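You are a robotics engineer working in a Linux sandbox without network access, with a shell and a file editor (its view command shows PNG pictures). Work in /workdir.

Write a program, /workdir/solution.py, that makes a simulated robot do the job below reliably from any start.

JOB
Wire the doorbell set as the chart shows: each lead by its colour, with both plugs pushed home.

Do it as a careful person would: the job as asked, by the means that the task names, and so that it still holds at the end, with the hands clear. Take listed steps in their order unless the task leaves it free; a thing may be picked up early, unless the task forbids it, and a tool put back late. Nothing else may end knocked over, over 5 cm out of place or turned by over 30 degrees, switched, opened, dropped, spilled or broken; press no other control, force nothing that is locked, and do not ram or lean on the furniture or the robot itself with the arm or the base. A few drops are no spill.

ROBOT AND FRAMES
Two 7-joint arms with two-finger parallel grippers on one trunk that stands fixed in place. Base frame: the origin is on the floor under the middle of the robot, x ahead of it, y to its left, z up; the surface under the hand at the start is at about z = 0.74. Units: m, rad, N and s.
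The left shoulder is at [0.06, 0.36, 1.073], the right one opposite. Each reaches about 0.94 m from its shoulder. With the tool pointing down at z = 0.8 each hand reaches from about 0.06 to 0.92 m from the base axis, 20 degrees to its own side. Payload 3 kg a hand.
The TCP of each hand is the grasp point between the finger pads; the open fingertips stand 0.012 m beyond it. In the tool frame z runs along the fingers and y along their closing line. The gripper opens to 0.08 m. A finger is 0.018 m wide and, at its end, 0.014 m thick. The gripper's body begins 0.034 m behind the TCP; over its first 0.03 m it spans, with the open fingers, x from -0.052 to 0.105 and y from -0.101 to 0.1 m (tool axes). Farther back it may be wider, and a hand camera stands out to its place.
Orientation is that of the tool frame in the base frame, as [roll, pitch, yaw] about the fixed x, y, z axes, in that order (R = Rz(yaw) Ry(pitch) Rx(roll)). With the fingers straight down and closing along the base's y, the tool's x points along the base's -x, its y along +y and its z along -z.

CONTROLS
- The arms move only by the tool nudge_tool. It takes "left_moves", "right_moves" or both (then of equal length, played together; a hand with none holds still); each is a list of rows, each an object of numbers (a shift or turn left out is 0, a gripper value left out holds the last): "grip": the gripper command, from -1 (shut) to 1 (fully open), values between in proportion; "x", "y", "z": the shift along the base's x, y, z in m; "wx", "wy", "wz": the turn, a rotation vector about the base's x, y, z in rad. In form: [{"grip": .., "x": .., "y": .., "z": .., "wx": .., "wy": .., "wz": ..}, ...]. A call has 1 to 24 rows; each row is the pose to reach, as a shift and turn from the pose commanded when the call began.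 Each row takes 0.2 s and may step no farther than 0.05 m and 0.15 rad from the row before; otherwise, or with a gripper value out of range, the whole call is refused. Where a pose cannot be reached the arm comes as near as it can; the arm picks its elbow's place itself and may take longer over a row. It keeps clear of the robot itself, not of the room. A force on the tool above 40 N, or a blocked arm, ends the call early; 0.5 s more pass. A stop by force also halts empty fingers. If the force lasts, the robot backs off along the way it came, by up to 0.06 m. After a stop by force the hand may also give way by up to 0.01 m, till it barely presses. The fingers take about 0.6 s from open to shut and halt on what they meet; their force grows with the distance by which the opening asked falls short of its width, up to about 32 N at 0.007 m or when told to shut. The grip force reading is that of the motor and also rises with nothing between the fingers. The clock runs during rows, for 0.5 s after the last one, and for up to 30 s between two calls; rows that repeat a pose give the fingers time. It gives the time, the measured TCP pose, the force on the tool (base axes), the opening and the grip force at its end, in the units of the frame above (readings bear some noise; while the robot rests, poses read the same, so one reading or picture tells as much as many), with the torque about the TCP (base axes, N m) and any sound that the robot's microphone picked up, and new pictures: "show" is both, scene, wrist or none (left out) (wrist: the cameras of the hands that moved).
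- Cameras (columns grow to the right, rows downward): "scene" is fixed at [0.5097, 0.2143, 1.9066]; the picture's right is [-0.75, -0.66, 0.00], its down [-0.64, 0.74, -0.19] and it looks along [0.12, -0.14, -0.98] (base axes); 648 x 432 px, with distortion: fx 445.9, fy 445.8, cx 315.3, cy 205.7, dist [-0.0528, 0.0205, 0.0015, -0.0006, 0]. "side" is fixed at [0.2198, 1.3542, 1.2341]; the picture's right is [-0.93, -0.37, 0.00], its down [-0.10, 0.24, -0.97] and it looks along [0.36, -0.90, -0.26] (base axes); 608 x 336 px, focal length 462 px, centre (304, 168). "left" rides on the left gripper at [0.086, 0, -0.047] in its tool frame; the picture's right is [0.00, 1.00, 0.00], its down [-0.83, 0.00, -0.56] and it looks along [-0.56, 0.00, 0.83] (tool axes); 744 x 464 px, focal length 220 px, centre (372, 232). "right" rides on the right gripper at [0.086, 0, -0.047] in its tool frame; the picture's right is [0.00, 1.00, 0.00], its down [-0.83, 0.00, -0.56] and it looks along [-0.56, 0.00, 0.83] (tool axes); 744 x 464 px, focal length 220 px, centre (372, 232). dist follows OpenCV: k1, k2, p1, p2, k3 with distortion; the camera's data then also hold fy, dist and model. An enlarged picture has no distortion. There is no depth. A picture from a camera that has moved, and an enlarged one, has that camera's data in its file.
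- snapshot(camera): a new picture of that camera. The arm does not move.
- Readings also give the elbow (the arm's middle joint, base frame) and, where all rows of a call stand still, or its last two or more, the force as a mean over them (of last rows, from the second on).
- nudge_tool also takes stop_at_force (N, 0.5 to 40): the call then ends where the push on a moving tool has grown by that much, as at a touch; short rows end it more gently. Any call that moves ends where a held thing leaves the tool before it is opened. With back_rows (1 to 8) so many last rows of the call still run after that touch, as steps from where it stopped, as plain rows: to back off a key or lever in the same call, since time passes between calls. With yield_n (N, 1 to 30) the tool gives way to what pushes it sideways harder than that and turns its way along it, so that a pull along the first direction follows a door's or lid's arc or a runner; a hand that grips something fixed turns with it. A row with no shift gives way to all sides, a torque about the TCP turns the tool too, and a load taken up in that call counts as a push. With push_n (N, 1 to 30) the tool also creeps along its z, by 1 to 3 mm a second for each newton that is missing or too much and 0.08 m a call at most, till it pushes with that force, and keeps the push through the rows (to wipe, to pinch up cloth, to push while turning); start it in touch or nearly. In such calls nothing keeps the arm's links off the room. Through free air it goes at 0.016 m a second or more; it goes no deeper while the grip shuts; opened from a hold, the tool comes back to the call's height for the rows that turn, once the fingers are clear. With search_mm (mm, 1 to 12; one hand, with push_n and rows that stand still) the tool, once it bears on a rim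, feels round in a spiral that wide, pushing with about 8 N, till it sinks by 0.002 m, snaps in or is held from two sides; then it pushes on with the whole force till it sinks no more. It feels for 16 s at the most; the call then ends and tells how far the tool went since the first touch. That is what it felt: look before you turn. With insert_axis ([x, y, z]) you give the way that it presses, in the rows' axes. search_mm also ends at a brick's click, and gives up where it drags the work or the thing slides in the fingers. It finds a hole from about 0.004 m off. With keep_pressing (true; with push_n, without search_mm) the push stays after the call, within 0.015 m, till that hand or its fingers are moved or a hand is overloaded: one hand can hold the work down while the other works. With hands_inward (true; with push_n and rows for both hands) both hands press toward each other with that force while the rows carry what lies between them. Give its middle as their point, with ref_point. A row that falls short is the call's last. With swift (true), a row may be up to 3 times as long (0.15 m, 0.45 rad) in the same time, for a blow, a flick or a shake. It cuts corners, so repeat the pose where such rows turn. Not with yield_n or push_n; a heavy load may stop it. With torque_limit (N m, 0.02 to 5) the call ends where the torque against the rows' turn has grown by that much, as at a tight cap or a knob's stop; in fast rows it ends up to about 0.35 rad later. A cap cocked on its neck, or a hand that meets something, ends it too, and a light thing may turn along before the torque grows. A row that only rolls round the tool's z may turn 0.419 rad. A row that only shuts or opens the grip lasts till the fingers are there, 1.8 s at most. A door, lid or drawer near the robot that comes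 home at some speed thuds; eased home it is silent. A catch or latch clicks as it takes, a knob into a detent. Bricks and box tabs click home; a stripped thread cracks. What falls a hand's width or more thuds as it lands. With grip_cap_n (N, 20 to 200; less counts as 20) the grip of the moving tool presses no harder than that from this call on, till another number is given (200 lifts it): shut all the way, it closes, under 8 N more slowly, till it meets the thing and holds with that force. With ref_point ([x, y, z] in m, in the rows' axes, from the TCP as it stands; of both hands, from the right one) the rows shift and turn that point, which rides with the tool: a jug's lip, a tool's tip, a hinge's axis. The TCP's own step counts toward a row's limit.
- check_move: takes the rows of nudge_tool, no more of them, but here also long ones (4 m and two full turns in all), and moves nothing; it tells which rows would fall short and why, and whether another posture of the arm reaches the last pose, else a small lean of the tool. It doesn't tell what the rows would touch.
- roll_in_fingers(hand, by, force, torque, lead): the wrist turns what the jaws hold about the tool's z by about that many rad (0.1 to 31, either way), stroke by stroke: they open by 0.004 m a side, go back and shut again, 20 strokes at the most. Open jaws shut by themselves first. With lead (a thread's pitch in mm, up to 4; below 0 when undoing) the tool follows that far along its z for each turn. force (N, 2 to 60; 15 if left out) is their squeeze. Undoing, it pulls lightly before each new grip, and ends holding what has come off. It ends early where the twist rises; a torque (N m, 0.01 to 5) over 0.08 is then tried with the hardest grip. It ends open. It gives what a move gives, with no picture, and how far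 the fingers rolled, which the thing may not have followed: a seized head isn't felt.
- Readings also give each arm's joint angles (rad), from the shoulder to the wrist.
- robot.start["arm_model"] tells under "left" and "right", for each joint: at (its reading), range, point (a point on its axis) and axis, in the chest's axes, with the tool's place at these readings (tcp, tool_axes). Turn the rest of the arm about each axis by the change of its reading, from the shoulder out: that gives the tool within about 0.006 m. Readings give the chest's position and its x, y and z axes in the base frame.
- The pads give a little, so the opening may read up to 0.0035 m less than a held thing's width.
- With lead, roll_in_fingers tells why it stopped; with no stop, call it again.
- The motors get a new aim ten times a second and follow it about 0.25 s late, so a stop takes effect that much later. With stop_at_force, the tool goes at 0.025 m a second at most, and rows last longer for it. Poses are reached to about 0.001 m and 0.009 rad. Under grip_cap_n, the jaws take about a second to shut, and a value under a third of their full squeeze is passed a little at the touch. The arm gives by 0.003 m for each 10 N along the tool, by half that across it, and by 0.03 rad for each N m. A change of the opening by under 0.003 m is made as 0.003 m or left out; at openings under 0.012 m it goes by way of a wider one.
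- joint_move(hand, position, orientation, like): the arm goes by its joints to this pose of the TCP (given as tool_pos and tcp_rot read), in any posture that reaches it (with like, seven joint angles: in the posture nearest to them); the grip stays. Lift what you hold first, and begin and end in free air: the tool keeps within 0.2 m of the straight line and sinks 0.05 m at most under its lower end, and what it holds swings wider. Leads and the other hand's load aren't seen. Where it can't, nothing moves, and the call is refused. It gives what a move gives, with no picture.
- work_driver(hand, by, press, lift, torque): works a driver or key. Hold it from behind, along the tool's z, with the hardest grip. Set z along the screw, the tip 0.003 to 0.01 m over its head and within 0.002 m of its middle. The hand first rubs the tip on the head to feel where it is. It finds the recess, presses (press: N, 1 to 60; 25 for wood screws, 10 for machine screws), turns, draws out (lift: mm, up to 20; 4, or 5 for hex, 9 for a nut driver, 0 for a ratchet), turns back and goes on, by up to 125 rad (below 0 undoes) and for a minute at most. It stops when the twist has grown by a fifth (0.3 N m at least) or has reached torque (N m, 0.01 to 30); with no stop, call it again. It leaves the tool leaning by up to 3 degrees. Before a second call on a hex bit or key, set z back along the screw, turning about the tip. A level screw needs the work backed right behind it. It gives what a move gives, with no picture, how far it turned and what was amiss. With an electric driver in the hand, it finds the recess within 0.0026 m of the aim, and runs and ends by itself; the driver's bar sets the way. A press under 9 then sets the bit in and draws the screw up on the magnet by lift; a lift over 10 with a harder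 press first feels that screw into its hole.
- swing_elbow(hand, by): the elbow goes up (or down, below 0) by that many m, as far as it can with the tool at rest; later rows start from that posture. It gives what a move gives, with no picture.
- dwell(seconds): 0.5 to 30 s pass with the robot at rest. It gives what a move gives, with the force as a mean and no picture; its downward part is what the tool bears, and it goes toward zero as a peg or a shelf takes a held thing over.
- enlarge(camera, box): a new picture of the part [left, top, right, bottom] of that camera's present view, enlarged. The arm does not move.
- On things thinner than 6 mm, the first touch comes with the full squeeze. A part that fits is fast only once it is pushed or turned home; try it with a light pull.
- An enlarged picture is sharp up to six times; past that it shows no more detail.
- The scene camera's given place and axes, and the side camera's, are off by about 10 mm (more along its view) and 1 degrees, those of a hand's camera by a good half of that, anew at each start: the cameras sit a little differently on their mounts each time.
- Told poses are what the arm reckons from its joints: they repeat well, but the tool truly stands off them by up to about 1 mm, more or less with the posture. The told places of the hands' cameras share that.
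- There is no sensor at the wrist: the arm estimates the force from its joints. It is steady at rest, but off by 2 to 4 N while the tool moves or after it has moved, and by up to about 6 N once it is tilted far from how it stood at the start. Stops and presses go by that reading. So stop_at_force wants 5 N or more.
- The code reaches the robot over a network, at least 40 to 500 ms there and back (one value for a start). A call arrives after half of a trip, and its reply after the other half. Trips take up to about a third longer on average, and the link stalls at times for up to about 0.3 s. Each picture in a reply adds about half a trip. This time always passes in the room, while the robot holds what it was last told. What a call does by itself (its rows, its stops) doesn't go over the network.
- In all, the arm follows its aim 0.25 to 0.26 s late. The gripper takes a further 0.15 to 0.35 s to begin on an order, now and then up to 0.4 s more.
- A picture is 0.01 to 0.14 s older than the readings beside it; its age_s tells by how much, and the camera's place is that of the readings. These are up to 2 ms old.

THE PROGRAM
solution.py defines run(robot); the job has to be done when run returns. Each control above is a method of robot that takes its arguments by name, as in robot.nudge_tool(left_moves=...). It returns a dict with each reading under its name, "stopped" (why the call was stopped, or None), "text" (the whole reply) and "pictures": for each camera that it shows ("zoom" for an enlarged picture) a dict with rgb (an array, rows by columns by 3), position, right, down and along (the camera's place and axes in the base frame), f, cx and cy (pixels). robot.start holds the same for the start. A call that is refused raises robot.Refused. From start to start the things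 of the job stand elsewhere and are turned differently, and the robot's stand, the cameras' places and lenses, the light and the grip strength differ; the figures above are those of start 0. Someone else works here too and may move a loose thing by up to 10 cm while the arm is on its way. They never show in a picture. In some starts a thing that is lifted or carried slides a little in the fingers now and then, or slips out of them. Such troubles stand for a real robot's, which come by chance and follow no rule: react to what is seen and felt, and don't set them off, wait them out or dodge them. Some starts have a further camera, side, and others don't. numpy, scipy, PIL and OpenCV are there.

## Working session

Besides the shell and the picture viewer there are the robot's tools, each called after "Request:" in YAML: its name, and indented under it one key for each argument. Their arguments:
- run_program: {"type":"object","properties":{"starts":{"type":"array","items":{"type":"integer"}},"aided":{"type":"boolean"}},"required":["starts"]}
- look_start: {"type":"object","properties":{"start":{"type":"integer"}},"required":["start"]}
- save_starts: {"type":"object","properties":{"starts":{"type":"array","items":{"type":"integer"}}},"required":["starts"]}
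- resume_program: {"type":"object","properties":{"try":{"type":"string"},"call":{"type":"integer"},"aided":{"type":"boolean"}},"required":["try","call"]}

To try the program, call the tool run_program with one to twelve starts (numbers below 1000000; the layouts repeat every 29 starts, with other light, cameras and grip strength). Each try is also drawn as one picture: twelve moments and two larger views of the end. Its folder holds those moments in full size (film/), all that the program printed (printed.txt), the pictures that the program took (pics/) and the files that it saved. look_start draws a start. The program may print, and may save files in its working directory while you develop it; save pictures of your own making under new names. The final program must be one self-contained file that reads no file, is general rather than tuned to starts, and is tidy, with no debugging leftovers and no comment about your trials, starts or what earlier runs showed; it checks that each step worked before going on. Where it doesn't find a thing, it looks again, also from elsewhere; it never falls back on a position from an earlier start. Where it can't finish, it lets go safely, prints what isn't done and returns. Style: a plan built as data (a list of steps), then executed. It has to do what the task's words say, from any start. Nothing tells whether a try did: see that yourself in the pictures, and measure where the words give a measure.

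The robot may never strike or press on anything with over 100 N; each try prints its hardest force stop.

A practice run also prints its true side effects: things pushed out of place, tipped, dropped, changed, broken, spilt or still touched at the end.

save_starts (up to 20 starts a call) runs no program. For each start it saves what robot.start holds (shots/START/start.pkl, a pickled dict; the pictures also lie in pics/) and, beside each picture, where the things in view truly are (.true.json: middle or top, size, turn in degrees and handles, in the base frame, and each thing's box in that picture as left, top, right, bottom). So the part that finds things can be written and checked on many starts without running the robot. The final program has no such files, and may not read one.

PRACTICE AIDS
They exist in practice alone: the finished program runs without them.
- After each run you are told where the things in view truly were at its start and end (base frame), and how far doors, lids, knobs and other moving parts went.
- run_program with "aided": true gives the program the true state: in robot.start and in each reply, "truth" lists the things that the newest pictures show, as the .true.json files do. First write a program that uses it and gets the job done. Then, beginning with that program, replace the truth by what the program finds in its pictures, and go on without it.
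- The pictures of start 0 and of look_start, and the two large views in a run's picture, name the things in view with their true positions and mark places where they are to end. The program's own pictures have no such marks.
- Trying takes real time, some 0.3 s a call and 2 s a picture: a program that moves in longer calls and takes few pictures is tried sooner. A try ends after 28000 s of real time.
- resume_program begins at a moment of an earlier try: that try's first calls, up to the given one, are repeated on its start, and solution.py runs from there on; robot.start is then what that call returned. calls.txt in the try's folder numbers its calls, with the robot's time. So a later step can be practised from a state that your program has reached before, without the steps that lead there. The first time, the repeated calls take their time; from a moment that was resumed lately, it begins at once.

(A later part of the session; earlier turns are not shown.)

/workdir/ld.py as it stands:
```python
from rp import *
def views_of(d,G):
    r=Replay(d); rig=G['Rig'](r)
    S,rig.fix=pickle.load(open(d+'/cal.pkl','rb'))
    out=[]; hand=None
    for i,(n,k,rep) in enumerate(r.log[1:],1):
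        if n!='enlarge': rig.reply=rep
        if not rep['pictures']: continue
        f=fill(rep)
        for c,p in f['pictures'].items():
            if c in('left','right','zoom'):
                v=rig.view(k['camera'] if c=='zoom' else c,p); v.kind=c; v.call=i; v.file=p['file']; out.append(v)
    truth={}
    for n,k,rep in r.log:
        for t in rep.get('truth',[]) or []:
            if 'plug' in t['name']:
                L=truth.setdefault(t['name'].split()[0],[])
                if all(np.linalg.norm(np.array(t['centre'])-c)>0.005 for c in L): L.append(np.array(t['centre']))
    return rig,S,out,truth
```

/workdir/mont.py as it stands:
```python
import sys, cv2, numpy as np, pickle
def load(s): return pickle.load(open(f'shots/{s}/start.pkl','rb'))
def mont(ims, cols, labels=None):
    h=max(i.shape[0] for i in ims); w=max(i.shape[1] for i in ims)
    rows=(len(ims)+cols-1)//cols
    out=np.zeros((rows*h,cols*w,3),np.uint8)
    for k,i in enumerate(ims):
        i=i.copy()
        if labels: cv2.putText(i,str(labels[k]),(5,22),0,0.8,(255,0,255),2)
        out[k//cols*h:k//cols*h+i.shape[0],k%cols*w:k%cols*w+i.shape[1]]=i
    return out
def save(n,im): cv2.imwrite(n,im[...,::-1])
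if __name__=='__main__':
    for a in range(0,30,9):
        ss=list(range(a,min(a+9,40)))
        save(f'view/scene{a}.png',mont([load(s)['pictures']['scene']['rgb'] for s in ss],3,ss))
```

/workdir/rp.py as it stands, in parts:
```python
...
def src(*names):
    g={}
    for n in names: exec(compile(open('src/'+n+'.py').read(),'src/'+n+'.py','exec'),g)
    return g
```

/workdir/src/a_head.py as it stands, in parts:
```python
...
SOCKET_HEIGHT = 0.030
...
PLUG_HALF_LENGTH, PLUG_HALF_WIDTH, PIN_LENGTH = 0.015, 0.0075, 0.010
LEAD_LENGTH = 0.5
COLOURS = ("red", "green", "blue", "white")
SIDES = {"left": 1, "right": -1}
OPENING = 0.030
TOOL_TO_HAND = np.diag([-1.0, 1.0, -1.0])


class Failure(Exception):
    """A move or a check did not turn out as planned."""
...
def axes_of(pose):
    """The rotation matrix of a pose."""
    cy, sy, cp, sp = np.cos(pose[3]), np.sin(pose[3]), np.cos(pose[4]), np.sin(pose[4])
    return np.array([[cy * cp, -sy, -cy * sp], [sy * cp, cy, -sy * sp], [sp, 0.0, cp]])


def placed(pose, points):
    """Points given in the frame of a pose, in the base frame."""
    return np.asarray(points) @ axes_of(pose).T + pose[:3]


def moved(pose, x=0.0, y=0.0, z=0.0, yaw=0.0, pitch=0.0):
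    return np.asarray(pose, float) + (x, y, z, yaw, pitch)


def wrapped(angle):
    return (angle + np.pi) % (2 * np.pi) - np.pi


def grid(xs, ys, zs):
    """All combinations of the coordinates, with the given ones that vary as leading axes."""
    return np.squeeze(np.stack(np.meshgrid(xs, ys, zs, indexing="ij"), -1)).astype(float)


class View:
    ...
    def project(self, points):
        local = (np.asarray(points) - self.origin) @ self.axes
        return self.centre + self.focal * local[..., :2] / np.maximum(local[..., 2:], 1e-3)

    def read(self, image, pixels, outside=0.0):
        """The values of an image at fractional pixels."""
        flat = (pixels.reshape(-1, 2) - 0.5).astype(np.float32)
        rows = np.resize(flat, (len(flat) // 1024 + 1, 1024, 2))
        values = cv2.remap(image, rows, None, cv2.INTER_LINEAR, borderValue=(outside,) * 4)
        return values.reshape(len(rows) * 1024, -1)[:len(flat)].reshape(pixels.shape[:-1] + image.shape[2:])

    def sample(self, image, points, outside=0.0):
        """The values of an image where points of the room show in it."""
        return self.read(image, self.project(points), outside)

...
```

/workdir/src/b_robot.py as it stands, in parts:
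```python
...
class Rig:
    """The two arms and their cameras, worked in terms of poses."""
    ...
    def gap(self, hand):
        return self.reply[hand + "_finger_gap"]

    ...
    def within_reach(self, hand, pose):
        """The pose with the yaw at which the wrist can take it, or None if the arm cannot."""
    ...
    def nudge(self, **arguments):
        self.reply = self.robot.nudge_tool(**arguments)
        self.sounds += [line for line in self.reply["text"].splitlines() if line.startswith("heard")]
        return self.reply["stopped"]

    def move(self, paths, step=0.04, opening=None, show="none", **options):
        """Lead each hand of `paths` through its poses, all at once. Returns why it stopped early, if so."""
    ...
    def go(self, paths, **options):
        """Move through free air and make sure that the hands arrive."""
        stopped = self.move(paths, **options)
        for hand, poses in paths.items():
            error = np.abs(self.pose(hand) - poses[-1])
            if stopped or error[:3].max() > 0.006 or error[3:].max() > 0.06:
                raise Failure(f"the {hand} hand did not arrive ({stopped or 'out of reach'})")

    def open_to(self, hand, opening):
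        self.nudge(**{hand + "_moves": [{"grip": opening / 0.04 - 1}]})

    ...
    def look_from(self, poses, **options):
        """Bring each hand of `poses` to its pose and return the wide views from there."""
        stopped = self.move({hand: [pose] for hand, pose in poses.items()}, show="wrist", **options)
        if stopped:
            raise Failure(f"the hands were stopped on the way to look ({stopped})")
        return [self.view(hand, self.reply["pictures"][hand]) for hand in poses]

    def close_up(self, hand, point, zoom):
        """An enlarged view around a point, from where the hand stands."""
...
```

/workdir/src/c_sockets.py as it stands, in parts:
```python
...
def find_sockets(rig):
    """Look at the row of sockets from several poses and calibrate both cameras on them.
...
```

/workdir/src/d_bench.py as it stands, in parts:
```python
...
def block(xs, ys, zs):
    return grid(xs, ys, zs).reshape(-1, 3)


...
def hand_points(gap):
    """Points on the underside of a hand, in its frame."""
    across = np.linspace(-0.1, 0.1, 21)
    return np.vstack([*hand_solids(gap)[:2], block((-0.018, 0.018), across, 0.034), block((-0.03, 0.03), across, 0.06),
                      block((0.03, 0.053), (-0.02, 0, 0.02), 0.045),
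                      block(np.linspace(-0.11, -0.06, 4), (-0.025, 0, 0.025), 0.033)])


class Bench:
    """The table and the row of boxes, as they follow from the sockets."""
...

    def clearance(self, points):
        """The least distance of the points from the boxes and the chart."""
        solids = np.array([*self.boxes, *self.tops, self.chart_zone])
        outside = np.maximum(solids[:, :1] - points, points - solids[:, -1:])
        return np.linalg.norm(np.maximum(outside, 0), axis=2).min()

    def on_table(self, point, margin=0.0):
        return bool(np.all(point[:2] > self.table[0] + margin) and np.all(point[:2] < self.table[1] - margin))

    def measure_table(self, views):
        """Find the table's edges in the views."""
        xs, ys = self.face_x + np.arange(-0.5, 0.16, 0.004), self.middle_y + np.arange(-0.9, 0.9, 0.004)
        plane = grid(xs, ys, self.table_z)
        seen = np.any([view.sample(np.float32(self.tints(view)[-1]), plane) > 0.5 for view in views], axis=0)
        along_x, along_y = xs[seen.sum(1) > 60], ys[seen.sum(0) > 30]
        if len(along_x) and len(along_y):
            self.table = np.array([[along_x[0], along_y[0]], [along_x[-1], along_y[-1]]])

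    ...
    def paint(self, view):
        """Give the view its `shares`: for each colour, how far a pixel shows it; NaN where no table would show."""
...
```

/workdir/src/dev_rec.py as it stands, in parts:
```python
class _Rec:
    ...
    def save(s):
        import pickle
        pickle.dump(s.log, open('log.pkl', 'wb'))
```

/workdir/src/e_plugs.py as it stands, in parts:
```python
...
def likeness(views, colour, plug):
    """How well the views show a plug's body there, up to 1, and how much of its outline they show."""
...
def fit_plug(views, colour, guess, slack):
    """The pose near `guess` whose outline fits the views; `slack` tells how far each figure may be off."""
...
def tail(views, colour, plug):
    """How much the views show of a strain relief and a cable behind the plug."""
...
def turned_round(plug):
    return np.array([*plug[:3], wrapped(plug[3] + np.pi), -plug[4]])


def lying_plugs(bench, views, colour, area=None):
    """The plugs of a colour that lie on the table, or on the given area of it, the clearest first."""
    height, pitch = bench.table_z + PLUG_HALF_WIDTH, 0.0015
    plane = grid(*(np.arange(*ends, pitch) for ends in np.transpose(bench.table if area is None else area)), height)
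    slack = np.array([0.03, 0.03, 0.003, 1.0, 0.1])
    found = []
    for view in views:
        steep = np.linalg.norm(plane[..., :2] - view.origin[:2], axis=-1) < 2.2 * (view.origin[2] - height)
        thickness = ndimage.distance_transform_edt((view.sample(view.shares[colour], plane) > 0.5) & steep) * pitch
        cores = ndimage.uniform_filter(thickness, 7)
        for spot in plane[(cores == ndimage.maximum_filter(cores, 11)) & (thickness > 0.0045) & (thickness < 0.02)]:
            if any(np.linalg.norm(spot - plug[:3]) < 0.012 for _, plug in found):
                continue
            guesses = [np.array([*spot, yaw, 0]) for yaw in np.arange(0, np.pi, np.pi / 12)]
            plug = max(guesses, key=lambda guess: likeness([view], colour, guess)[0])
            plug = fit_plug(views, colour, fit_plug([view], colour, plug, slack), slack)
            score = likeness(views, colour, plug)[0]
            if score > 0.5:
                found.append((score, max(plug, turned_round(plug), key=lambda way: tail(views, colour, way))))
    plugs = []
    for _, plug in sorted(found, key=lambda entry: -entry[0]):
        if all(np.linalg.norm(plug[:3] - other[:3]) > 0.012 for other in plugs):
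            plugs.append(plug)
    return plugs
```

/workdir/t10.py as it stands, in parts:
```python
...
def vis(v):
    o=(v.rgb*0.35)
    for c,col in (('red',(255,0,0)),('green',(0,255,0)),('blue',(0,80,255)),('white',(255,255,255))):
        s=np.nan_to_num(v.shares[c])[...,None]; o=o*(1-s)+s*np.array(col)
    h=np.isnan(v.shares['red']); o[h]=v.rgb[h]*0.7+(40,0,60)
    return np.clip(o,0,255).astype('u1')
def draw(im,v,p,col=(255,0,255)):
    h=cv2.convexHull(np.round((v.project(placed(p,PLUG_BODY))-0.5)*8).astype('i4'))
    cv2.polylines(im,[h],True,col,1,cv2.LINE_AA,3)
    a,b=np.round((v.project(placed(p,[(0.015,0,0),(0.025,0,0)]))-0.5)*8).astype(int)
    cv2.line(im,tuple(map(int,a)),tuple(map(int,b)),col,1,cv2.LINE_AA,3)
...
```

View /workdir/view/a.png

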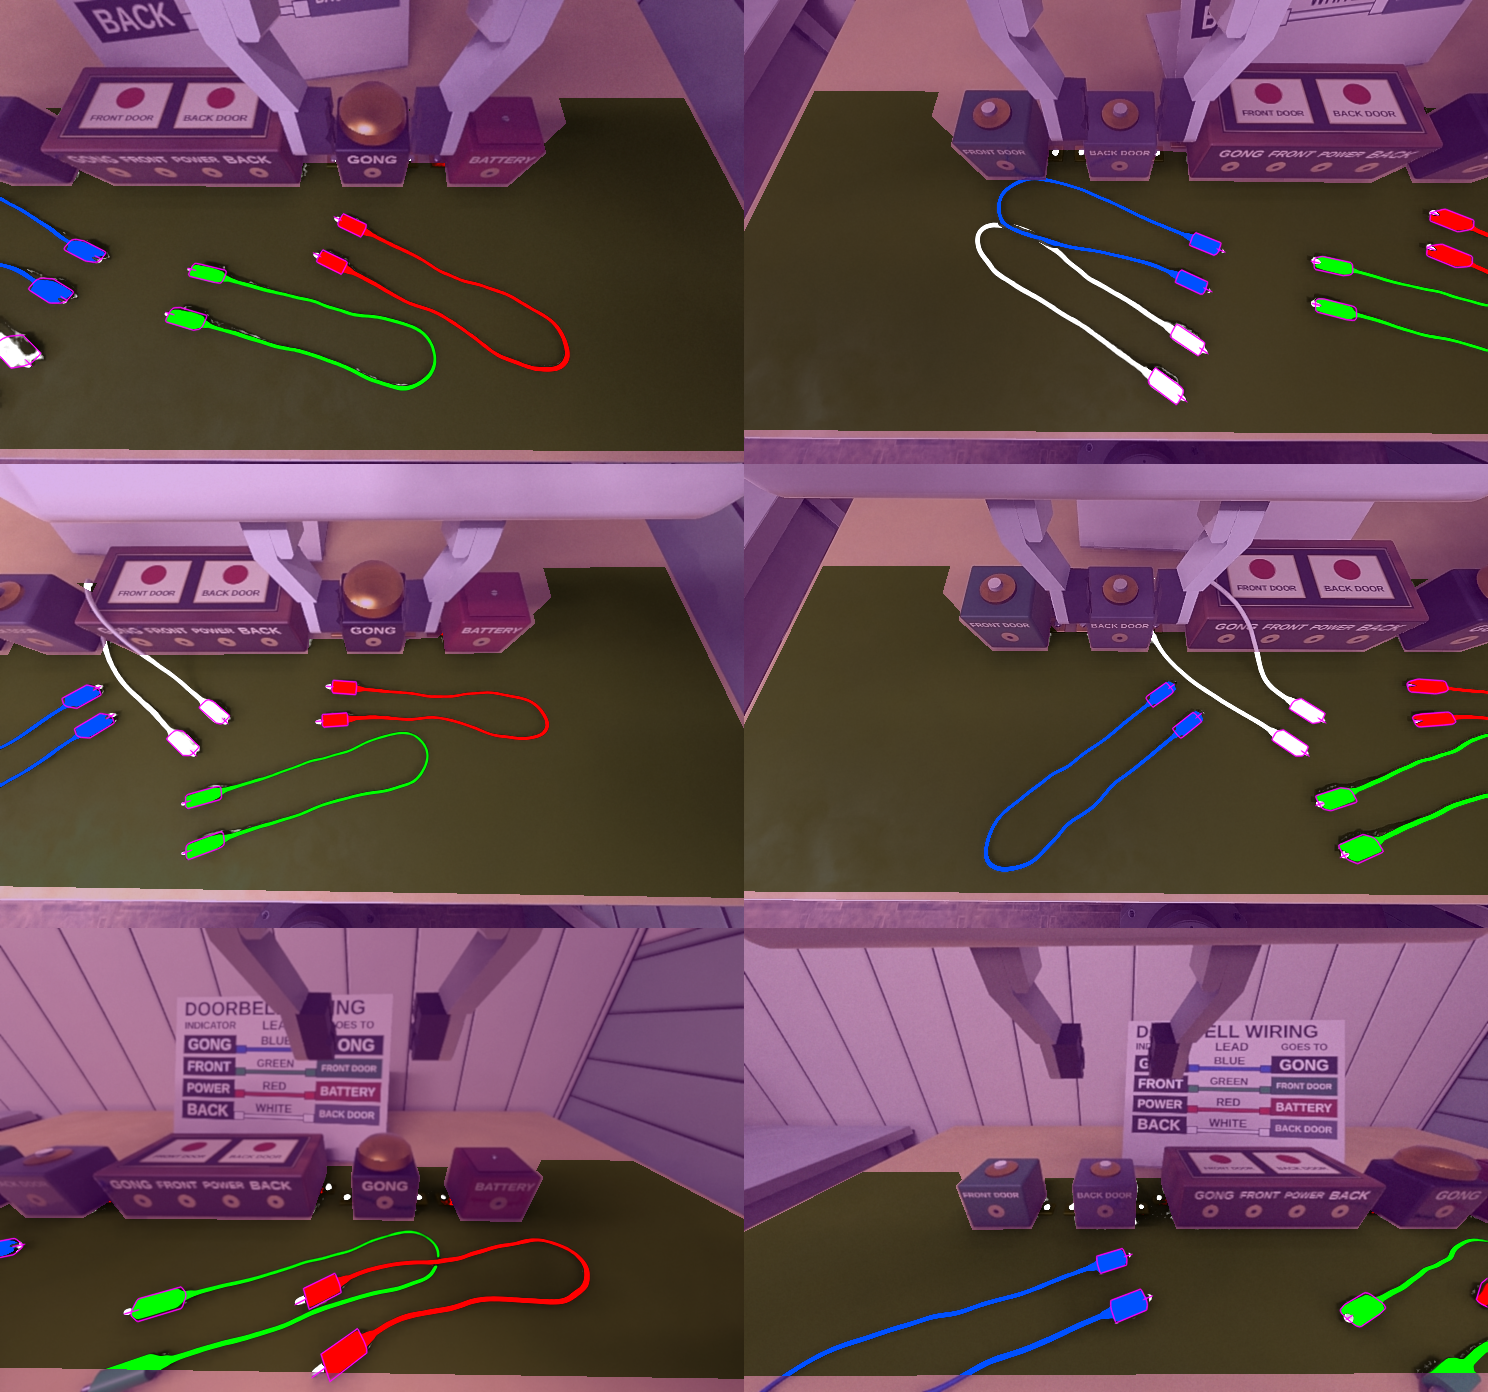

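```bash
cd /workdir && python3 - <<'EOF'
s=open('src/d_bench.py').read()
s=s.replace("np.arange(-0.5, 0.16, 0.004)","np.arange(-0.5, 0.22, 0.004)")
open('src/d_bench.py','w').write(s)
s=open('src/e_plugs.py').read()
s=s.replace("""            plug = max(guesses, key=lambda guess: likeness([view], colour, guess)[0])
""","""            plug = max(guesses, key=lambda guess: likeness([view], colour, guess)[0])
            guesses = [np.append(placed(plug, (x, 0, 0)), plug[3:]) for x in np.linspace(-0.009, 0.009, 7)]
            plug = max(guesses, key=lambda guess: likeness([view], colour, guess)[0])
""").replace("if score > 0.5:","if score > 0.42:")
open('src/e_plugs.py','w').write(s)
EOF
cat > t11.py <<'EOF'
from t10 import *
ims=[]
for d in sorted(glob.glob('runs/008_*')):
    rig,S,V,T=views_of(d,G); B=Bench(S)
    k=[i for i,v in enumerate(V) if v.kind=='zoom'][0]
    B.measure_table(V[k+1:k+3]); Z=[B.paint(v) for v in V[k+3:]]
    print(d,round(B.table_z,4))
    for j,c in enumerate(('white','blue','red','green')):
        sv=Z[2*j:2*j+2]; q=min(T[c],key=lambda p:p[0])
        P=lying_plugs(B,sv,c,[q[:2]-0.1,q[:2]+0.1])
        print('  ',c,' | '.join(f"{min((p[:3]-q for q in T[c]),key=np.linalg.norm)*1e3} {np.degrees(p[3:])} {likeness(sv,c,p)[0]:.2f} {tail(sv,c,p)-tail(sv,c,turned_round(p)):.1f}" for p in P))
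        if c=='white':
          for v in sv:
            im=vis(v)
            for p in P: draw(im,v,p)
            ims.append(cv2.resize(im[::-1,::-1],None,fx=.5,fy=.5,interpolation=cv2.INTER_AREA))
save('view/a.png',mont(ims,4))
EOF
python3 t11.py | cut -c1-170
```

```text
runs/008_start0 0.7399
   white [ 1.1 -0.8  0.3] [-109.4   -1.1] 0.88 2.3 | [ 0.8 -0.6  0.9] [-122.9   -0.1] 0.87 2.0
   blue [ 2.1 -0.7 -1. ] [-93.3  -1.1] 0.92 3.1
   red [ 0.1  3.3 -0.6] [65.9  0.6] 0.93 3.0 | [ 0.2  3.7 -0.5] [66.3  1.1] 0.91 3.1
   green [ 0.1  3.7 -1.1] [123.5   1.6] 0.91 3.6 | [ 0.2  3.1 -0.3] [123.7   1.3] 0.91 3.7
runs/008_start11 0.7408
   white [ 0.2 -1.   1.4] [-120.6   -1.3] 0.88 2.1 | [-0.  -1.2  0.7] [-121.6   -0.6] 0.87 2.3
   blue [ 0.3 -1.2  0.5] [-113.9   -1.4] 0.92 3.4 | [ 1.  -2.4 -0.2] [-114.9   -0.4] 0.92 3.3
   red [1.  3.  0.4] [63.9 -0.2] 0.92 3.2 | [-0.1  3.   0.7] [64.3  0. ] 0.91 3.3
   green [ 0.5  3.6 -0.5] [75.6  1.3] 0.92 3.3 | [ 1.4  2.8 -0.7] [75.1  0.7] 0.92 3.3
runs/008_start16 0.7397
   white [-1.1 -0.2  1.4] [-103.2   -0.6] 0.88 2.1 | [-0.  -1.   0.3] [-104.1   -0.2] 0.88 2.1
   blue [ 0.7 -0.4 -0.3] [-88.1  -1.3] 0.92 2.9 | [ 0.8 -1.  -0.3] [-87.9  -1.2] 0.92 3.1
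   red [-0.9  1.1  0.5] [73.5 -1.8] 0.92 3.0 | [-0.4  1.4 -0.9] [73.3  0.3] 0.92 3.1
   green [-0.4  2.2 -1.3] [106.6   1.7] 0.92 3.5 | [-0.9  1.6 -1.6] [105.9   2. ] 0.91 3.3
runs/008_start20 0.7397
   white [-0.2 -0.4 -0.4] [-127.3   -0.6] 0.87 2.3 | [-0.4 -0.6  0. ] [-126.6   -1.1] 0.86 2.2
   blue [0.3 0.9 0.7] [-52.3  -1.4] 0.93 3.1 | [0.6 0.6 1. ] [-51.7  -1.7] 0.91 3.2
   red [-1.   1.  -0.8] [85.2 -0.1] 0.92 3.3 | [-0.8  0.8 -0.4] [95.1 -0.9] 0.92 3.3
   green [-1.   0.3 -0.8] [107.8   0.6] 0.92 3.5 | [-0.5  0.7 -1.3] [108.1   2.1] 0.91 3.4
runs/008_start23 0.74
   white [ 0.7 -0.7  1.4] [-67.2  -1.8] 0.89 2.2 | [ 0.8 -0.9  0.8] [-60.   -1.2] 0.88 2.2
   blue [ 0.2 -1.1 -0.2] [-113.5   -1.4] 0.92 3.5 | [ 0.8 -1.3 -0.5] [-114.6   -1.2] 0.92 3.4
   red [ 0.1  1.6 -0. ] [94.  -0.6] 0.92 3.1 | [-0.8  2.5 -0.1] [95.  -0.4] 0.91 3.0
   green [-0.3  2.1 -1.2] [120.7   2. ] 0.92 3.4 | [ 0.2  2.6 -0.9] [121.5   1.6] 0.91 3.6
runs/008_start3 0.7404
   white [2.2 0.7 0.8] [-57.5  -0.8] 0.89 2.3 | [2.4 0.7 0.5] [-57.2  -0.7] 0.86 2.2
   blue [ 2.1 -0.3 -0.3] [-93.3  -1.1] 0.92 3.2 | [ 1.8  0.4 -0.5] [-94.   -1.1] 0.92 3.2
   red [0.4 1.6 0. ] [95.8 -0.2] 0.92 3.3 | [ 0.5  1.5 -0.4] [96.3  0.4] 0.91 3.3
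   green [-0.2  1.4 -0.1] [54.6 -1.1] 0.92 3.1 | [ 1.   1.3 -1.8] [54.1  1.7] 0.91 3.3
runs/008_start4 0.7396
   white [ 1.1 -1.2  0.4] [-93.3  -1.8] 0.89 2.2 | [ 1.1 -1.3  0. ] [-92.8  -0.8] 0.88 2.3
   blue [ 1.5 -1.2 -0.7] [-111.   -1.] 0.92 3.4 | [ 0.7 -1.9 -1. ] [-111.5   -0.8] 0.92 3.3
   red [-0.1  1.7 -1.3] [97.2  1.3] 0.92 3.3 | [-0.7  1.6 -0.5] [105.4   0.3] 0.92 3.3
   green [ 0.1  1.8 -0.9] [92.4  1.1] 0.92 3.3 | [-0.5  2.2 -1.4] [90.4  1.3] 0.91 3.2
runs/008_start8 0.7408
   white [-0.1 -1.1  1.3] [-92.9  -1.1] 0.90 2.1 | [ 0.5 -0.8  1.4] [-97.7  -1.7] 0.89 2.1
   blue [ 1.  -1.7 -0.4] [-77.4  -1.1] 0.92 2.8 | [ 1.  -2.1  0.1] [-80.6  -1.5] 0.92 2.8
   red [ 2.1  2.6 -0.1] [87.3  1.1] 0.92 3.3 | [ 1.6  2.1 -0.1] [87.4  0.2] 0.91 3.3
   green [1.9 2.1 0.4] [123.1   0.4] 0.92 3.7 | [ 1.8  2.8 -0.4] [123.1   0.6] 0.92 3.6
```

View /workdir/view/a.png

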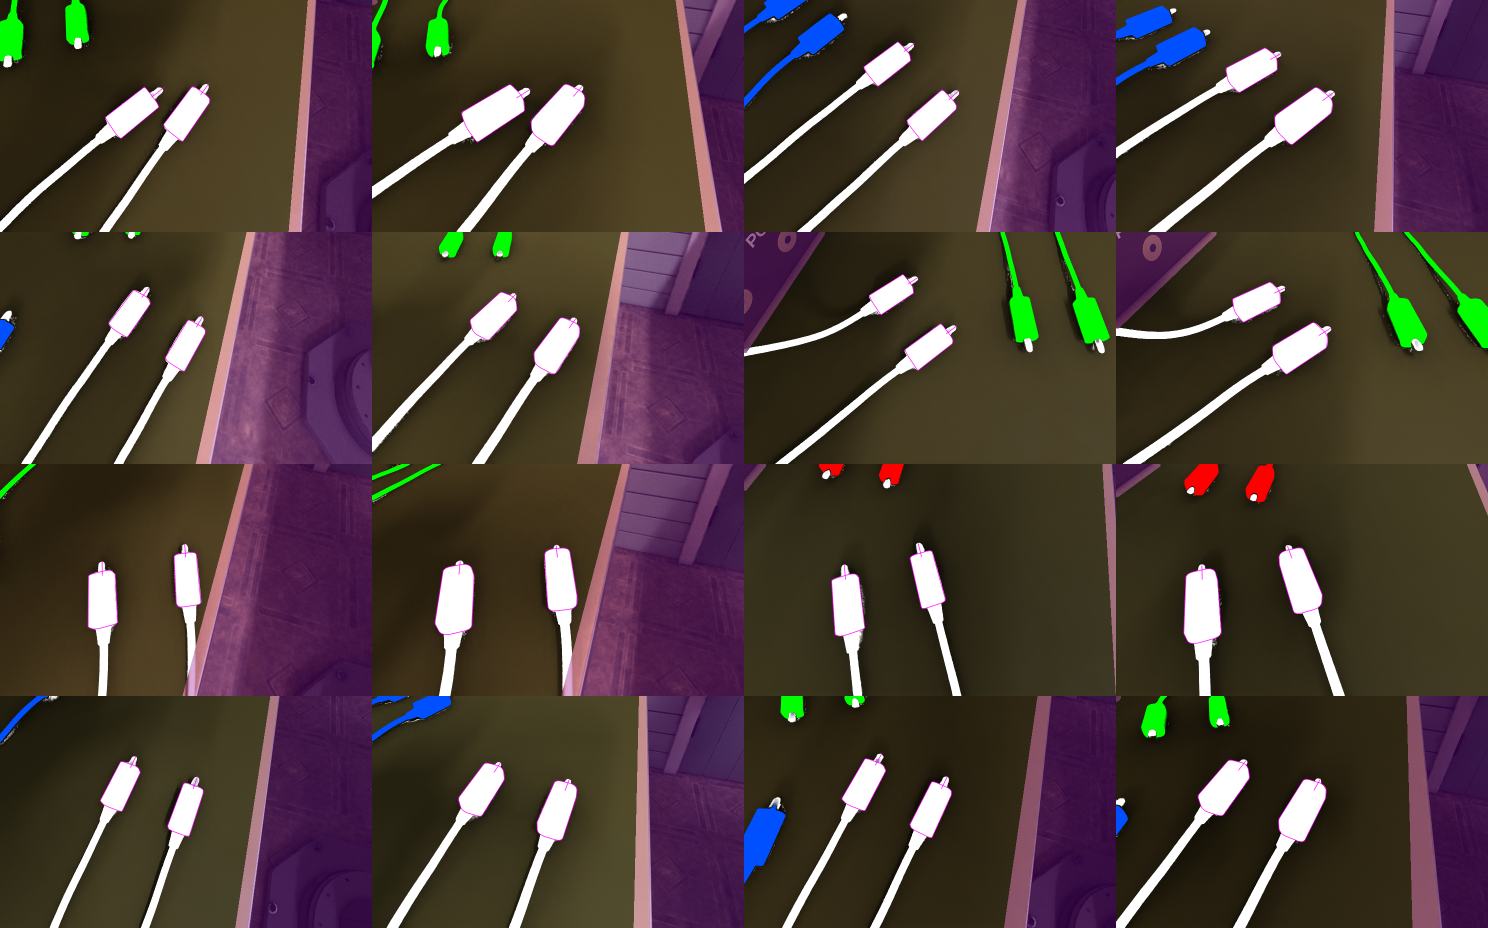

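```bash
cd /workdir && cat > src/f_grasp.py <<'EOF'
# ---------------------------------------------------------------- planning grasps

class Grasp:
    """A way to hold a lying plug: by its sides, turned by 0 or pi, or by its ends, turned by a right angle."""

    def __init__(self, hand, plug, turn, tilt, along):
        self.hand, self.turn, self.tilt, self.along = hand, turn, tilt, along
        self.by_ends = abs(np.sin(turn)) > 0.5
        self.width = 2 * (PLUG_HALF_LENGTH if self.by_ends else PLUG_HALF_WIDTH)
        self.opening = self.width + OPENING - 2 * PLUG_HALF_WIDTH
        self.pose = self.pose_at(plug)

    def pose_at(self, plug):
        """The hand's pose when it holds the plug in this way. The fingertips pass over cables, or over pin and sleeve."""
        pose = np.array([0, 0, 0, plug[3] + self.turn, self.tilt + plug[4] * np.cos(self.turn)])
        tip_height = (0.0100 if self.by_ends else 0.0043) - PLUG_HALF_WIDTH
        lowest = 0.012 * np.cos(self.tilt) + (0.004 if self.by_ends else 0.009) * abs(np.sin(self.tilt))
        pose[:3] = placed(plug, (self.along, 0, tip_height + lowest)) - placed(pose, (0, 0, -0.008)) * (1, 1, 0)
        return pose


def crowding(points, plugs):
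    """How deep the points come into the room that other plugs need, in m."""
    depth = 0.0
    for plug in plugs:
        local = np.abs((points - plug[:3]) @ axes_of(plug))
        distance = np.linalg.norm(np.maximum(local - (0.02, 0.004, 0.004), 0), axis=1).min()
        depth += max(0.0, 0.008 - distance)
    return depth


def hindrance(rig, bench, grasp, plug, others):
    """The cost of having the hand at the plug in this way; infinite where it cannot be there."""
    pose = grasp.pose_at(plug)
    if not all(rig.within_reach(grasp.hand, moved(pose, z=z)) is not None for z in (0, HOVER)):
        return np.inf
    points = placed(pose, hand_points(grasp.opening))
    room = bench.clearance(points)
    if room < 0.005 or points[:, 2].min() < bench.table_z + 0.002:
        return np.inf
    return 100 * max(0.0, 0.012 - room) + 800 * crowding(points, others)


def fitting_grasps(rig, bench, plug, socket):
    """The grasps from which the plug can be pushed into the socket."""
    seat = bench.seat(socket)
    grasps = [Grasp(hand, plug, 0, bench.tilt_at(socket), -0.005) for hand in SIDES]
    return [grasp for grasp in grasps if rig.within_reach(grasp.hand, grasp.pose_at(seat)) is not None]


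def shifting_grasps(plug):
    """All grasps that serve to lay the plug elsewhere, each with a cost."""
    for hand in SIDES:
        for turn, tilt in itertools.product((0, np.pi), (0.2, 0.0, -0.2, 0.35)):
            for along in (0, -0.008, 0.008):
                yield abs(tilt - 0.1) + 40 * abs(along), Grasp(hand, plug, turn, tilt, along)
        for turn, tilt in itertools.product((-np.pi / 2, np.pi / 2), (0.0, 0.15, 0.3, 0.45)):
            yield 2 + 2 * tilt, Grasp(hand, plug, turn, tilt, 0)


def plan_grasp(rig, bench, plug, socket, others, litter, anchor, spent):
    """The best grasp for a plug, and where to lay it, or None for that if it can go straight to its socket.

    `litter` gives the distance of places from other leads, `anchor` is the lead's seated plug, if any, and
    `spent` holds the costs added to kinds of grasp that have failed.
    """
    def cost_of(grasp):
        return hindrance(rig, bench, grasp, plug, others) + spent.get((grasp.hand, grasp.turn, grasp.tilt), 0)

    fitting = fitting_grasps(rig, bench, plug, socket)
    options = [(cost_of(grasp) + 2 * abs(grasp.pose[1] - rig.shoulder[grasp.hand][1]) - 4, grasp, None) for grasp in fitting]
    if min(option[0] for option in options) < 0:
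        return min(options, key=lambda option: option[0])[1:]

    spots = []
    for x, y, yaw in block(bench.face_x - np.arange(0.11, 0.22, 0.025), bench.middle_y + np.arange(-0.45, 0.46, 0.03),
                           np.linspace(-1.2, 1.2, 9)):
        spot = np.array([x, y, bench.table_z + PLUG_HALF_WIDTH, yaw, 0])
        rear = placed(spot, (-0.04, 0, 0))
        if bench.on_table(rear, 0.04) and (anchor is None or np.linalg.norm(rear - anchor[:3]) < 0.72 * LEAD_LENGTH):
            crowded = np.maximum(0.012 - litter(placed(spot, block((-0.02, 0, 0.02), (-0.018, 0, 0.018), 0))), 0).mean()
            spots.append((500 * crowded + 5 * np.linalg.norm((spot - plug)[:2]) + 2 * abs(y - bench.sockets[socket, 1])
                          + 0.6 * abs(wrapped(yaw - plug[3])) + 0.4 * abs(yaw), spot))
    shifts = sorted(((cost + cost_of(grasp), grasp) for cost, grasp in shifting_grasps(plug)), key=lambda entry: entry[0])
    best = min(options, key=lambda option: option[0])
    for spot_cost, spot in sorted(spots, key=lambda entry: entry[0]):
        if spot_cost + shifts[0][0] >= best[0]:
            break
        spot_cost += min(max(hindrance(rig, bench, grasp, moved(spot, x=0.01, yaw=swing), others) for swing in (-0.35, 0.35))
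                         for grasp in fitting)
        for cost, grasp in shifts:
            if spot_cost + cost >= best[0]:
                break
            start, end = (rig.within_reach(grasp.hand, grasp.pose_at(pose)) for pose in (plug, spot))
            if end is not None and abs(end[3] - start[3]) < np.pi:
                best = min(best, (spot_cost + cost + hindrance(rig, bench, grasp, spot, others), grasp, spot),
                           key=lambda option: option[0])
    if not np.isfinite(best[0]):
        raise Failure("no hand can get at the plug")
    return best[1:]


EOF
python3 - <<'EOF'
s=open('/workdir/src/d_bench.py').read()
s=s.replace('''    def clearance(self''','''    def seat(self, socket):
        """The pose of a plug that is home in a socket."""
        return np.array([*self.sockets[socket] - (PLUG_HALF_LENGTH, 0, 0), 0, 0])

    def tilt_at(self, socket):
        """The hand's tilt at a socket: it leans back farther from a box that has something on top."""
        return 0.33 if any(top[0, 1] < self.sockets[socket, 1] < top[-1, 1] for top in self.tops) else 0.25

    def clearance(self''')
open('/workdir/src/d_bench.py','w').write(s)
s=open('/workdir/src/a_head.py').read()
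s=s.replace("OPENING = 0.030\n","OPENING = 0.030\nHOVER = 0.12\n")
open('/workdir/src/a_head.py','w').write(s)
EOF
cat > src/g_job.py <<'EOF'
# ---------------------------------------------------------------- handling the plugs

class Job:
    """What is known of the leads, and the things that the hands do with them."""

    def __init__(self, rig, bench):
        self.rig, self.bench = rig, bench
        self.seated = {}
        self.loose = {}
        self.views = []

    def survey(self):
        """Look at the whole table with both hands and note the loose plugs."""
        bench = self.bench
        views = self.rig.look_from({hand: (bench.face_x - 0.082, bench.middle_y + side * 0.22, bench.table_z + 0.2, 0, -0.3)
                                    for hand, side in SIDES.items()}, opening=OPENING)
        if not self.views:
            bench.measure_table(views)
        self.views = [bench.paint(view) for view in views]
        self.loose = {colour: self.loose_in(self.views, colour) for colour in COLOURS}

    def loose_in(self, views, colour, area=None):
        seats = [self.bench.seat(socket) for socket, held in self.seated.items() if held == colour]
        plugs = [plug for plug in lying_plugs(self.bench, views, colour, area)
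                 if all(np.linalg.norm((plug - seat)[:2]) > 0.02 for seat in seats)]
        return plugs[:2 - len(seats)]

    def litter(self, colour):
        """A function that gives the distance of places on the table from the leads of other colours."""
        corner, pitch = self.bench.table[0], 0.002
        plane = grid(*(np.arange(*ends, pitch) for ends in self.bench.table.T), self.bench.table_z + 0.003)
        taken = np.any([view.sample(view.shares[other], plane) > 0.5
                        for view in self.views for other in COLOURS if other != colour], axis=0)
        distance = ndimage.distance_transform_edt(~taken) * pitch
        return lambda points: ndimage.map_coordinates(distance, ((points[:, :2] - corner) / pitch).T, order=0)

    def others(self, plug):
        plugs = [*itertools.chain(*self.loose.values()), *map(self.bench.seat, self.seated)]
        return [other for other in plugs if np.linalg.norm((other - plug)[:3]) > 0.012]

    def parked(self, hand):
        return np.array([self.bench.face_x - 0.3, self.bench.middle_y + SIDES[hand] * 0.42, self.bench.table_z + 0.31, 0, 0])

    def reachable(self, hand, pose):
        pose = self.rig.within_reach(hand, pose)
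        if pose is None:
            raise Failure(f"the {hand} hand cannot reach there")
        return pose

    def look_closely(self, grasp, colour, plug):
        """Bring the hand over the plug and measure the plug from two heights."""
        rig, hand = self.rig, grasp.hand
        pose = self.reachable(hand, grasp.pose)
        high = moved(pose, z=HOVER, pitch=-min(pose[4], 0.15))
        rig.move({other: [self.parked(other)] for other in SIDES if other != hand} | {hand: [high]}, opening=grasp.opening)
        views = [self.bench.paint(rig.close_up(hand, plug[:3], 2.5))]
        near = [seen for seen in self.loose_in(views, colour, plug[:2] + [[-0.04], [0.04]])
                if np.linalg.norm((seen - plug)[:2]) < 0.02 and abs(wrapped(seen[3] - plug[3])) < 0.5]
        if not near:
            raise Failure(f"the {colour} plug is no longer there")
        plug = near[0]
        rig.go({hand: [moved(self.reachable(hand, grasp.pose_at(plug)), z=0.05)]})
        views.append(self.bench.paint(rig.close_up(hand, plug[:3], 2.5)))
        plug = fit_plug(views, colour, plug, np.array([0.01, 0.01, 0.006, 0.5, 0.2]))
        dev('close', plug, [round(likeness([view], colour, plug)[0], 2) for view in views])
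        if min(likeness([view], colour, plug)[0] for view in views) < 0.45:
            raise Failure(f"the {colour} plug was not seen clearly")
        flat = self.bench.table_z + PLUG_HALF_WIDTH
        if plug[2] < flat + 0.002 and abs(plug[4]) < 0.07:
            plug = fit_plug(views, colour, np.array([*plug[:2], flat, plug[3], 0]), np.array([0.01, 0.01, 1e-5, 0.5, 1e-4]))
        return plug

    def pick_up(self, grasp, plug):
        rig, hand = self.rig, grasp.hand
        pose = self.reachable(hand, grasp.pose_at(plug))
        if not np.isfinite(hindrance(rig, self.bench, grasp, plug, [])):
            raise Failure("the plug lies too near the boxes for this grasp")
        rig.go({hand: [moved(pose, z=0.022)]})
        stopped = rig.move({hand: [pose]}, step=0.005, stop_at_force=9)
        dev('down', stopped, rig.pose(hand) - pose, rig.reply[hand + '_wrist_force'])
        if rig.pose(hand)[2] > pose[2] + 0.002:
            raise Failure("the fingers met something on their way down")
        rig.nudge(**{hand + "_moves": [{"grip": -1}]})
        dev('shut', rig.gap(hand), rig.reply[hand + '_gripper_force'], rig.reply[hand + '_wrist_force'])
        self.check_hold(grasp)

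    def check_hold(self, grasp):
        if not -0.0035 < self.rig.gap(grasp.hand) - grasp.width < 0.0012:
            raise Failure("the plug is not squarely between the fingers")

    def carry(self, grasp, goal, height):
        """Lift the plug, take it round clear of the boxes, and bring it to a height above its goal."""
        rig, hand = self.rig, grasp.hand
        start, end = rig.pose(hand), self.reachable(hand, grasp.pose_at(goal))
        level = self.bench.table_z + 0.095
        path = [moved(start, z=level - start[2]), moved(end, z=level - end[2])]
        for _ in range(12):
            if all(self.bench.clearance(placed(pose, hand_points(grasp.width))) > 0.008 for pose in np.linspace(*path, 15)):
                break
            path = [moved(pose, z=0.005) for pose in path]
        stopped = rig.move({hand: [*path, moved(end, z=height)]}, step=0.02, stop_at_force=12)
        dev('carried', stopped, rig.gap(hand), rig.reply[hand + '_wrist_force'], round(path[0][2], 3))
        self.check_hold(grasp)
        if stopped:
            raise Failure(f"the lead is caught ({stopped})")

    def lay_down(self, grasp, spot):
        self.carry(grasp, spot, 0.015)
        end = self.reachable(grasp.hand, grasp.pose_at(spot))
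        self.rig.move({grasp.hand: [moved(end, z=0.0005)]}, step=0.005, stop_at_force=6)
        self.let_go(grasp)

    def let_go(self, grasp):
        """Open the fingers and rise straight up."""
        rig, hand = self.rig, grasp.hand
        rig.open_to(hand, grasp.opening)
        pose = rig.pose(hand)
        rig.move({hand: [moved(pose, z=0.02), moved(pose, z=max(0.02, self.bench.table_z + 0.14 - pose[2]))]}, step=0.02)

    def push_home(self, grasp, socket):
        """Push the held plug into the socket; True once it has snapped in."""
        rig, hand = self.rig, grasp.hand
        home = self.reachable(hand, grasp.pose_at(self.bench.seat(socket)))
        rig.sounds.clear()
        stopped = rig.move({hand: [moved(home, x=-0.025)]}, step=0.005, stop_at_force=12)
        rig.close_up(hand, self.bench.seat(socket)[:3] - (0.025, 0, 0), 4)
        stopped = rig.move({hand: [moved(home, x=0.009)]}, step=0.003, stop_at_force=25)
        dev('push', stopped and stopped[:30], rig.sounds, (rig.pose(hand) - home) * 1e3, rig.reply[hand + '_wrist_force'])
        if not any("snap" in sound for sound in rig.sounds):
            rig.nudge(**{hand + "_moves": [{}] * 10}, push_n=20, search_mm=5, insert_axis=[1, 0, 0])
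            dev('search', rig.reply['stopped'], rig.sounds, (rig.pose(hand) - home) * 1e3, rig.reply[hand + '_wrist_force'])
        return any("snap" in sound for sound in rig.sounds)

    def pick_for(self, colour, socket, mate):
        """Of two loose plugs, the one for this socket, so that the lead gets no kink."""
        plugs = self.loose[colour]
        if len(plugs) < 2:
            return plugs[0]
        heading = sum(axes_of(plug)[:, 0] for plug in plugs)
        left = np.cross((0, 0, 1), heading) if np.linalg.norm(heading) > 1 else np.array([0, 1, 0])
        return (max if socket > mate else min)(plugs, key=lambda plug: plug[:3] @ left)

    def plug_in(self, colour, socket, mate):
        """Put a plug of the lead into the socket, laying it down in a better place first where need be."""
        spent, laid = {}, None
        for _ in range(6):
            self.survey()
            if not self.loose[colour]:
                dev('no plug')
                continue
            if laid is None:
                plug = self.pick_for(colour, socket, mate)
            else:
                plug = min(self.loose[colour], key=lambda seen: np.linalg.norm((seen - laid)[:2]))
            anchor = self.bench.seat(mate) if mate in self.seated else None
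            grasp, spot = plan_grasp(self.rig, self.bench, plug, socket, self.others(plug), self.litter(colour), anchor, spent)
            dev(f'# {colour} {socket} t={self.rig.reply["time_s"]:.0f}', plug, grasp.hand, round(grasp.turn, 1), grasp.tilt, grasp.along, spot)
            try:
                self.pick_up(grasp, self.look_closely(grasp, colour, plug))
                if spot is not None:
                    laid = spot
                    self.lay_down(grasp, spot)
                    continue
                standoff = moved(self.bench.seat(socket), x=-0.03)
                laid = standoff
                self.carry(grasp, standoff, 0.02)
                if self.push_home(grasp, socket):
                    self.let_go(grasp)
                    self.seated[socket] = colour
                    return
                self.rig.move({grasp.hand: [moved(self.rig.pose(grasp.hand), x=-0.03)]}, step=0.005)
                laid = moved(standoff, x=-0.08, z=PLUG_HALF_WIDTH - SOCKET_HEIGHT)
                self.lay_down(grasp, laid)
            except Failure as failure:
                dev('FAIL', failure)
                key = (grasp.hand, grasp.turn, grasp.tilt)
                spent[key] = spent.get(key, 0) + 1
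                self.let_go(grasp)
        raise Failure(f"the {colour} lead is not in its socket")


EOF
cat > src/x_try.py <<'EOF'

_LOG=[]
def dev(*a):
    _LOG.append(f'[{len(_REC.log)-1}] '+' '.join(str(x) for x in a))

def run(robot):
    import pickle, traceback
    global _REC
    np.set_printoptions(precision=3, suppress=True, linewidth=200)
    _REC=rec=_Rec(robot)
    try:
        rig=Rig(rec)
        S,views=find_sockets(rig)
        pickle.dump((S,rig.fix),open('cal.pkl','wb'))
        job=Job(rig,Bench(S))
        job.survey()
        wiring={'blue':(5,1),'green':(4,7),'red':(3,0),'white':(2,6)}
        order=sorted(wiring,key=lambda c:-max([p[0] for p in job.loose[c]]+[0]))
        for c in order:
            a,b=wiring[c]
            if job.loose[c] and job.pick_for(c,a,b)[0]<job.pick_for(c,b,a)[0]: a,b=b,a
            for s,m in ((a,b),(b,a)):
                try: job.plug_in(c,s,m)
                except Failure as f: dev('GAVE UP',f)
        job.survey()
        print(job.seated)
    except Exception:
        dev(traceback.format_exc())
    finally:
        rec.save(); open('dev.txt','w').write('\n'.join(_LOG)+'\n')
EOF
cat > mk.sh <<'EOF'
cat src/a_head.py src/b_robot.py src/c_sockets.py src/d_bench.py src/e_plugs.py src/f_grasp.py src/g_job.py src/dev_rec.py src/${1:-x_try}.py > solution.py
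EOF
sh mk.sh
cat > t12.py <<'EOF'
from ld import *
import glob,time
np.set_printoptions(precision=3, suppress=True, linewidth=200)
G=src('a_head','b_robot','c_sockets','d_bench','e_plugs','f_grasp','g_job'); globals().update(G)
wiring={'blue':(5,1),'green':(4,7),'red':(3,0),'white':(2,6)}
for d in sorted(glob.glob('runs/008_*'))[:8:2]:
    rig,S,V,T=views_of(d,G); B=Bench(S); J=Job(rig,B)
    k=[i for i,v in enumerate(V) if v.kind=='zoom'][0]
    rig.look_from=lambda *a,**kw:V[k+1:k+3]
    J.survey(); print(d,B.face_x,B.middle_y)
    for c,(a,b) in wiring.items():
        for s,m in ((a,b),(b,a)):
            p=J.pick_for(c,s,m); t=time.time()
            try:
                g,spot=plan_grasp(rig,B,p,s,J.others(p),J.litter(c),None,{})
                print('  ',c,s,p[[0,1,3]],g.hand,round(g.turn,1),g.tilt,g.along,None if spot is None else spot[[0,1,3]],round(time.time()-t,1))
            except Failure as f: print('  ',c,s,p,f,round(time.time()-t,1))
EOF
python3 t12.py
```

```text
runs/008_start0 0.7783229604242954 -0.02999895307279281
   blue 5 [ 0.921  0.557  0.747  0.917 -0.033] no hand can get at the plug 0.3
   blue 1 [ 0.749  0.107 -1.67 ] left 1.6 0.3 0 [ 0.668  0.03  -0.6  ] 0.2
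   green 4 [ 0.717 -0.021  2.096] left -1.6 0.45 0 [0.668 0.03  0.6  ] 0.3
   green 7 [ 0.675 -0.049  2.077] left 3.1 0.2 0 [ 0.618 -0.06   0.6  ] 0.3
   red 3 [ 0.627 -0.171  1.164] right 0 0.25 -0.005 None 0.1
   red 0 [ 0.672 -0.191  1.174] right 0 0.33 -0.005 None 0.1
   white 2 [ 0.569 -0.006 -1.919] left -1.6 0.0 0 [ 0.568 -0.06  -0.9  ] 0.3
   white 6 [ 0.602  0.003 -2.059] left 0 0.33 -0.005 None 0.3
runs/008_start16 0.7782687094394226 0.07064267448943912
   blue 5 [ 0.709  0.21  -1.577] left 0 0.0 -0.008 [ 0.618  0.161 -1.2  ] 0.3
   blue 1 [ 0.66   0.208 -1.556] left 0 0.2 0 [0.618 0.161 0.   ] 0.3
   green 4 [0.652 0.082 1.808] right 0 0.2 0 [0.668 0.071 0.6  ] 0.3
   green 7 [0.604 0.068 1.819] left 3.1 0.2 0 [0.593 0.041 0.9  ] 0.3
   red 3 [ 0.628 -0.034  1.28 ] right 0 0.25 -0.005 None 0.1
   red 0 [ 0.676 -0.047  1.305] right 0 0.33 -0.005 None 0.1
   white 2 [ 0.521  0.171 -1.81 ] left 0 0.25 -0.005 None 0.1
   white 6 [ 0.57   0.159 -1.801] left 0 0.33 -0.005 None 0.1
runs/008_start23 0.7273152474939089 -0.13064003753774753
   blue 5 [ 0.704  0.016  0.748 -1.982  0.007] no hand can get at the plug 0.3
   blue 1 [ 0.659  0.038 -1.955] left 1.6 0.15 0 [ 0.617 -0.011 -0.9  ] 0.3
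   green 4 [ 0.647 -0.106  2.033] left -1.6 0.0 0 [ 0.567 -0.071  1.2  ] 0.3
   green 7 [ 0.604 -0.131  2.015] left 3.1 0.2 0 [ 0.617 -0.041  0.6  ] 0.3
   red 3 [ 0.655 -0.262  1.654] right -1.6 0.0 0 [ 0.567 -0.221  1.2  ] 0.3
   red 0 [ 0.705 -0.258  1.639] right -1.6 0.3 0 [ 0.592 -0.401  1.2  ] 0.3
   white 2 [ 0.458 -0.153  2.168] right 0 0.25 -0.005 None 0.1
   white 6 [ 0.509 -0.134 -1.055] right 0 0.33 -0.005 None 0.1
runs/008_start4 0.6784277669561507 -0.1301808404904458
   blue 5 [ 0.631 -0.124 -1.936] left 1.6 0.45 0 [ 0.543 -0.07  -1.2  ] 0.3
   blue 1 [ 0.584 -0.106 -1.933] right 1.6 0.0 0 [ 0.543 -0.13  -0.3  ] 0.3
   green 4 [ 0.573 -0.314  1.622] right 0 -0.2 0.008 [ 0.518 -0.13   1.2  ] 0.4
   green 7 [ 0.507 -0.312  1.536] left 3.1 0.2 0 [ 0.518 -0.13   0.6  ] 0.4
   red 3 [ 0.506 -0.216  1.675] right 0 0.25 -0.005 None 0.1
   red 0 [ 0.552 -0.193  1.82 ] right 0 0.33 -0.005 None 0.1
   white 2 [ 0.442 -0.023 -1.631] left 0 0.2 0 [ 0.468 -0.1   -0.9  ] 0.4
   white 6 [ 0.492 -0.025 -1.607] left 0 0.33 -0.005 None 0.1
```

```bash
cd /workdir && cat > t13.py <<'EOF'
from t10 import *
rig,S,V,T=views_of('runs/008_start23',G); B=Bench(S)
k=[i for i,v in enumerate(V) if v.kind=='zoom'][0]
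B.measure_table(V[k+1:k+3]); sv=[B.paint(v) for v in V[k+1:k+3]]
P=lying_plugs(B,sv,'white'); ims=[]
for p in P: print(p*1e3,[likeness([v],'white',p) for v in sv],[(tail([v],'white',p),tail([v],'white',turned_round(p))) for v in sv])
for v in sv:
    c=v.project(np.array([0.485,-0.145,0.747])).astype(int); x0=max(c[0]-70,0); y0=max(c[1]-60,0)
    im=vis(v)
    for p in P: draw(im,v,p)
    for i in (im,v.rgb.astype('u1')): ims.append(cv2.resize(i[y0:y0+120,x0:x0+140],None,fx=2.5,fy=2.5)[::-1,::-1])
save('view/a.png',mont(ims,4))
EOF
python3 t13.py
```

```text
[  509.5  -133.9   748.7 -1054.8     7.6] [(np.float32(0.7246351), 1.0), (np.float32(0.7409546), 1.0)] [(np.float32(2.0), np.float32(0.9831238)), (np.float32(2.0), np.float32(0.87876105))]
[ 457.9 -153.   748.6 2168.5   -8.4] [(np.float32(0.75475305), 0.7166666666666667), (np.float32(0.25689906), 0.6833333333333333)] [(np.float32(1.070684), np.float32(1.0)), (np.float32(1.331285), np.float32(1.0))]
```

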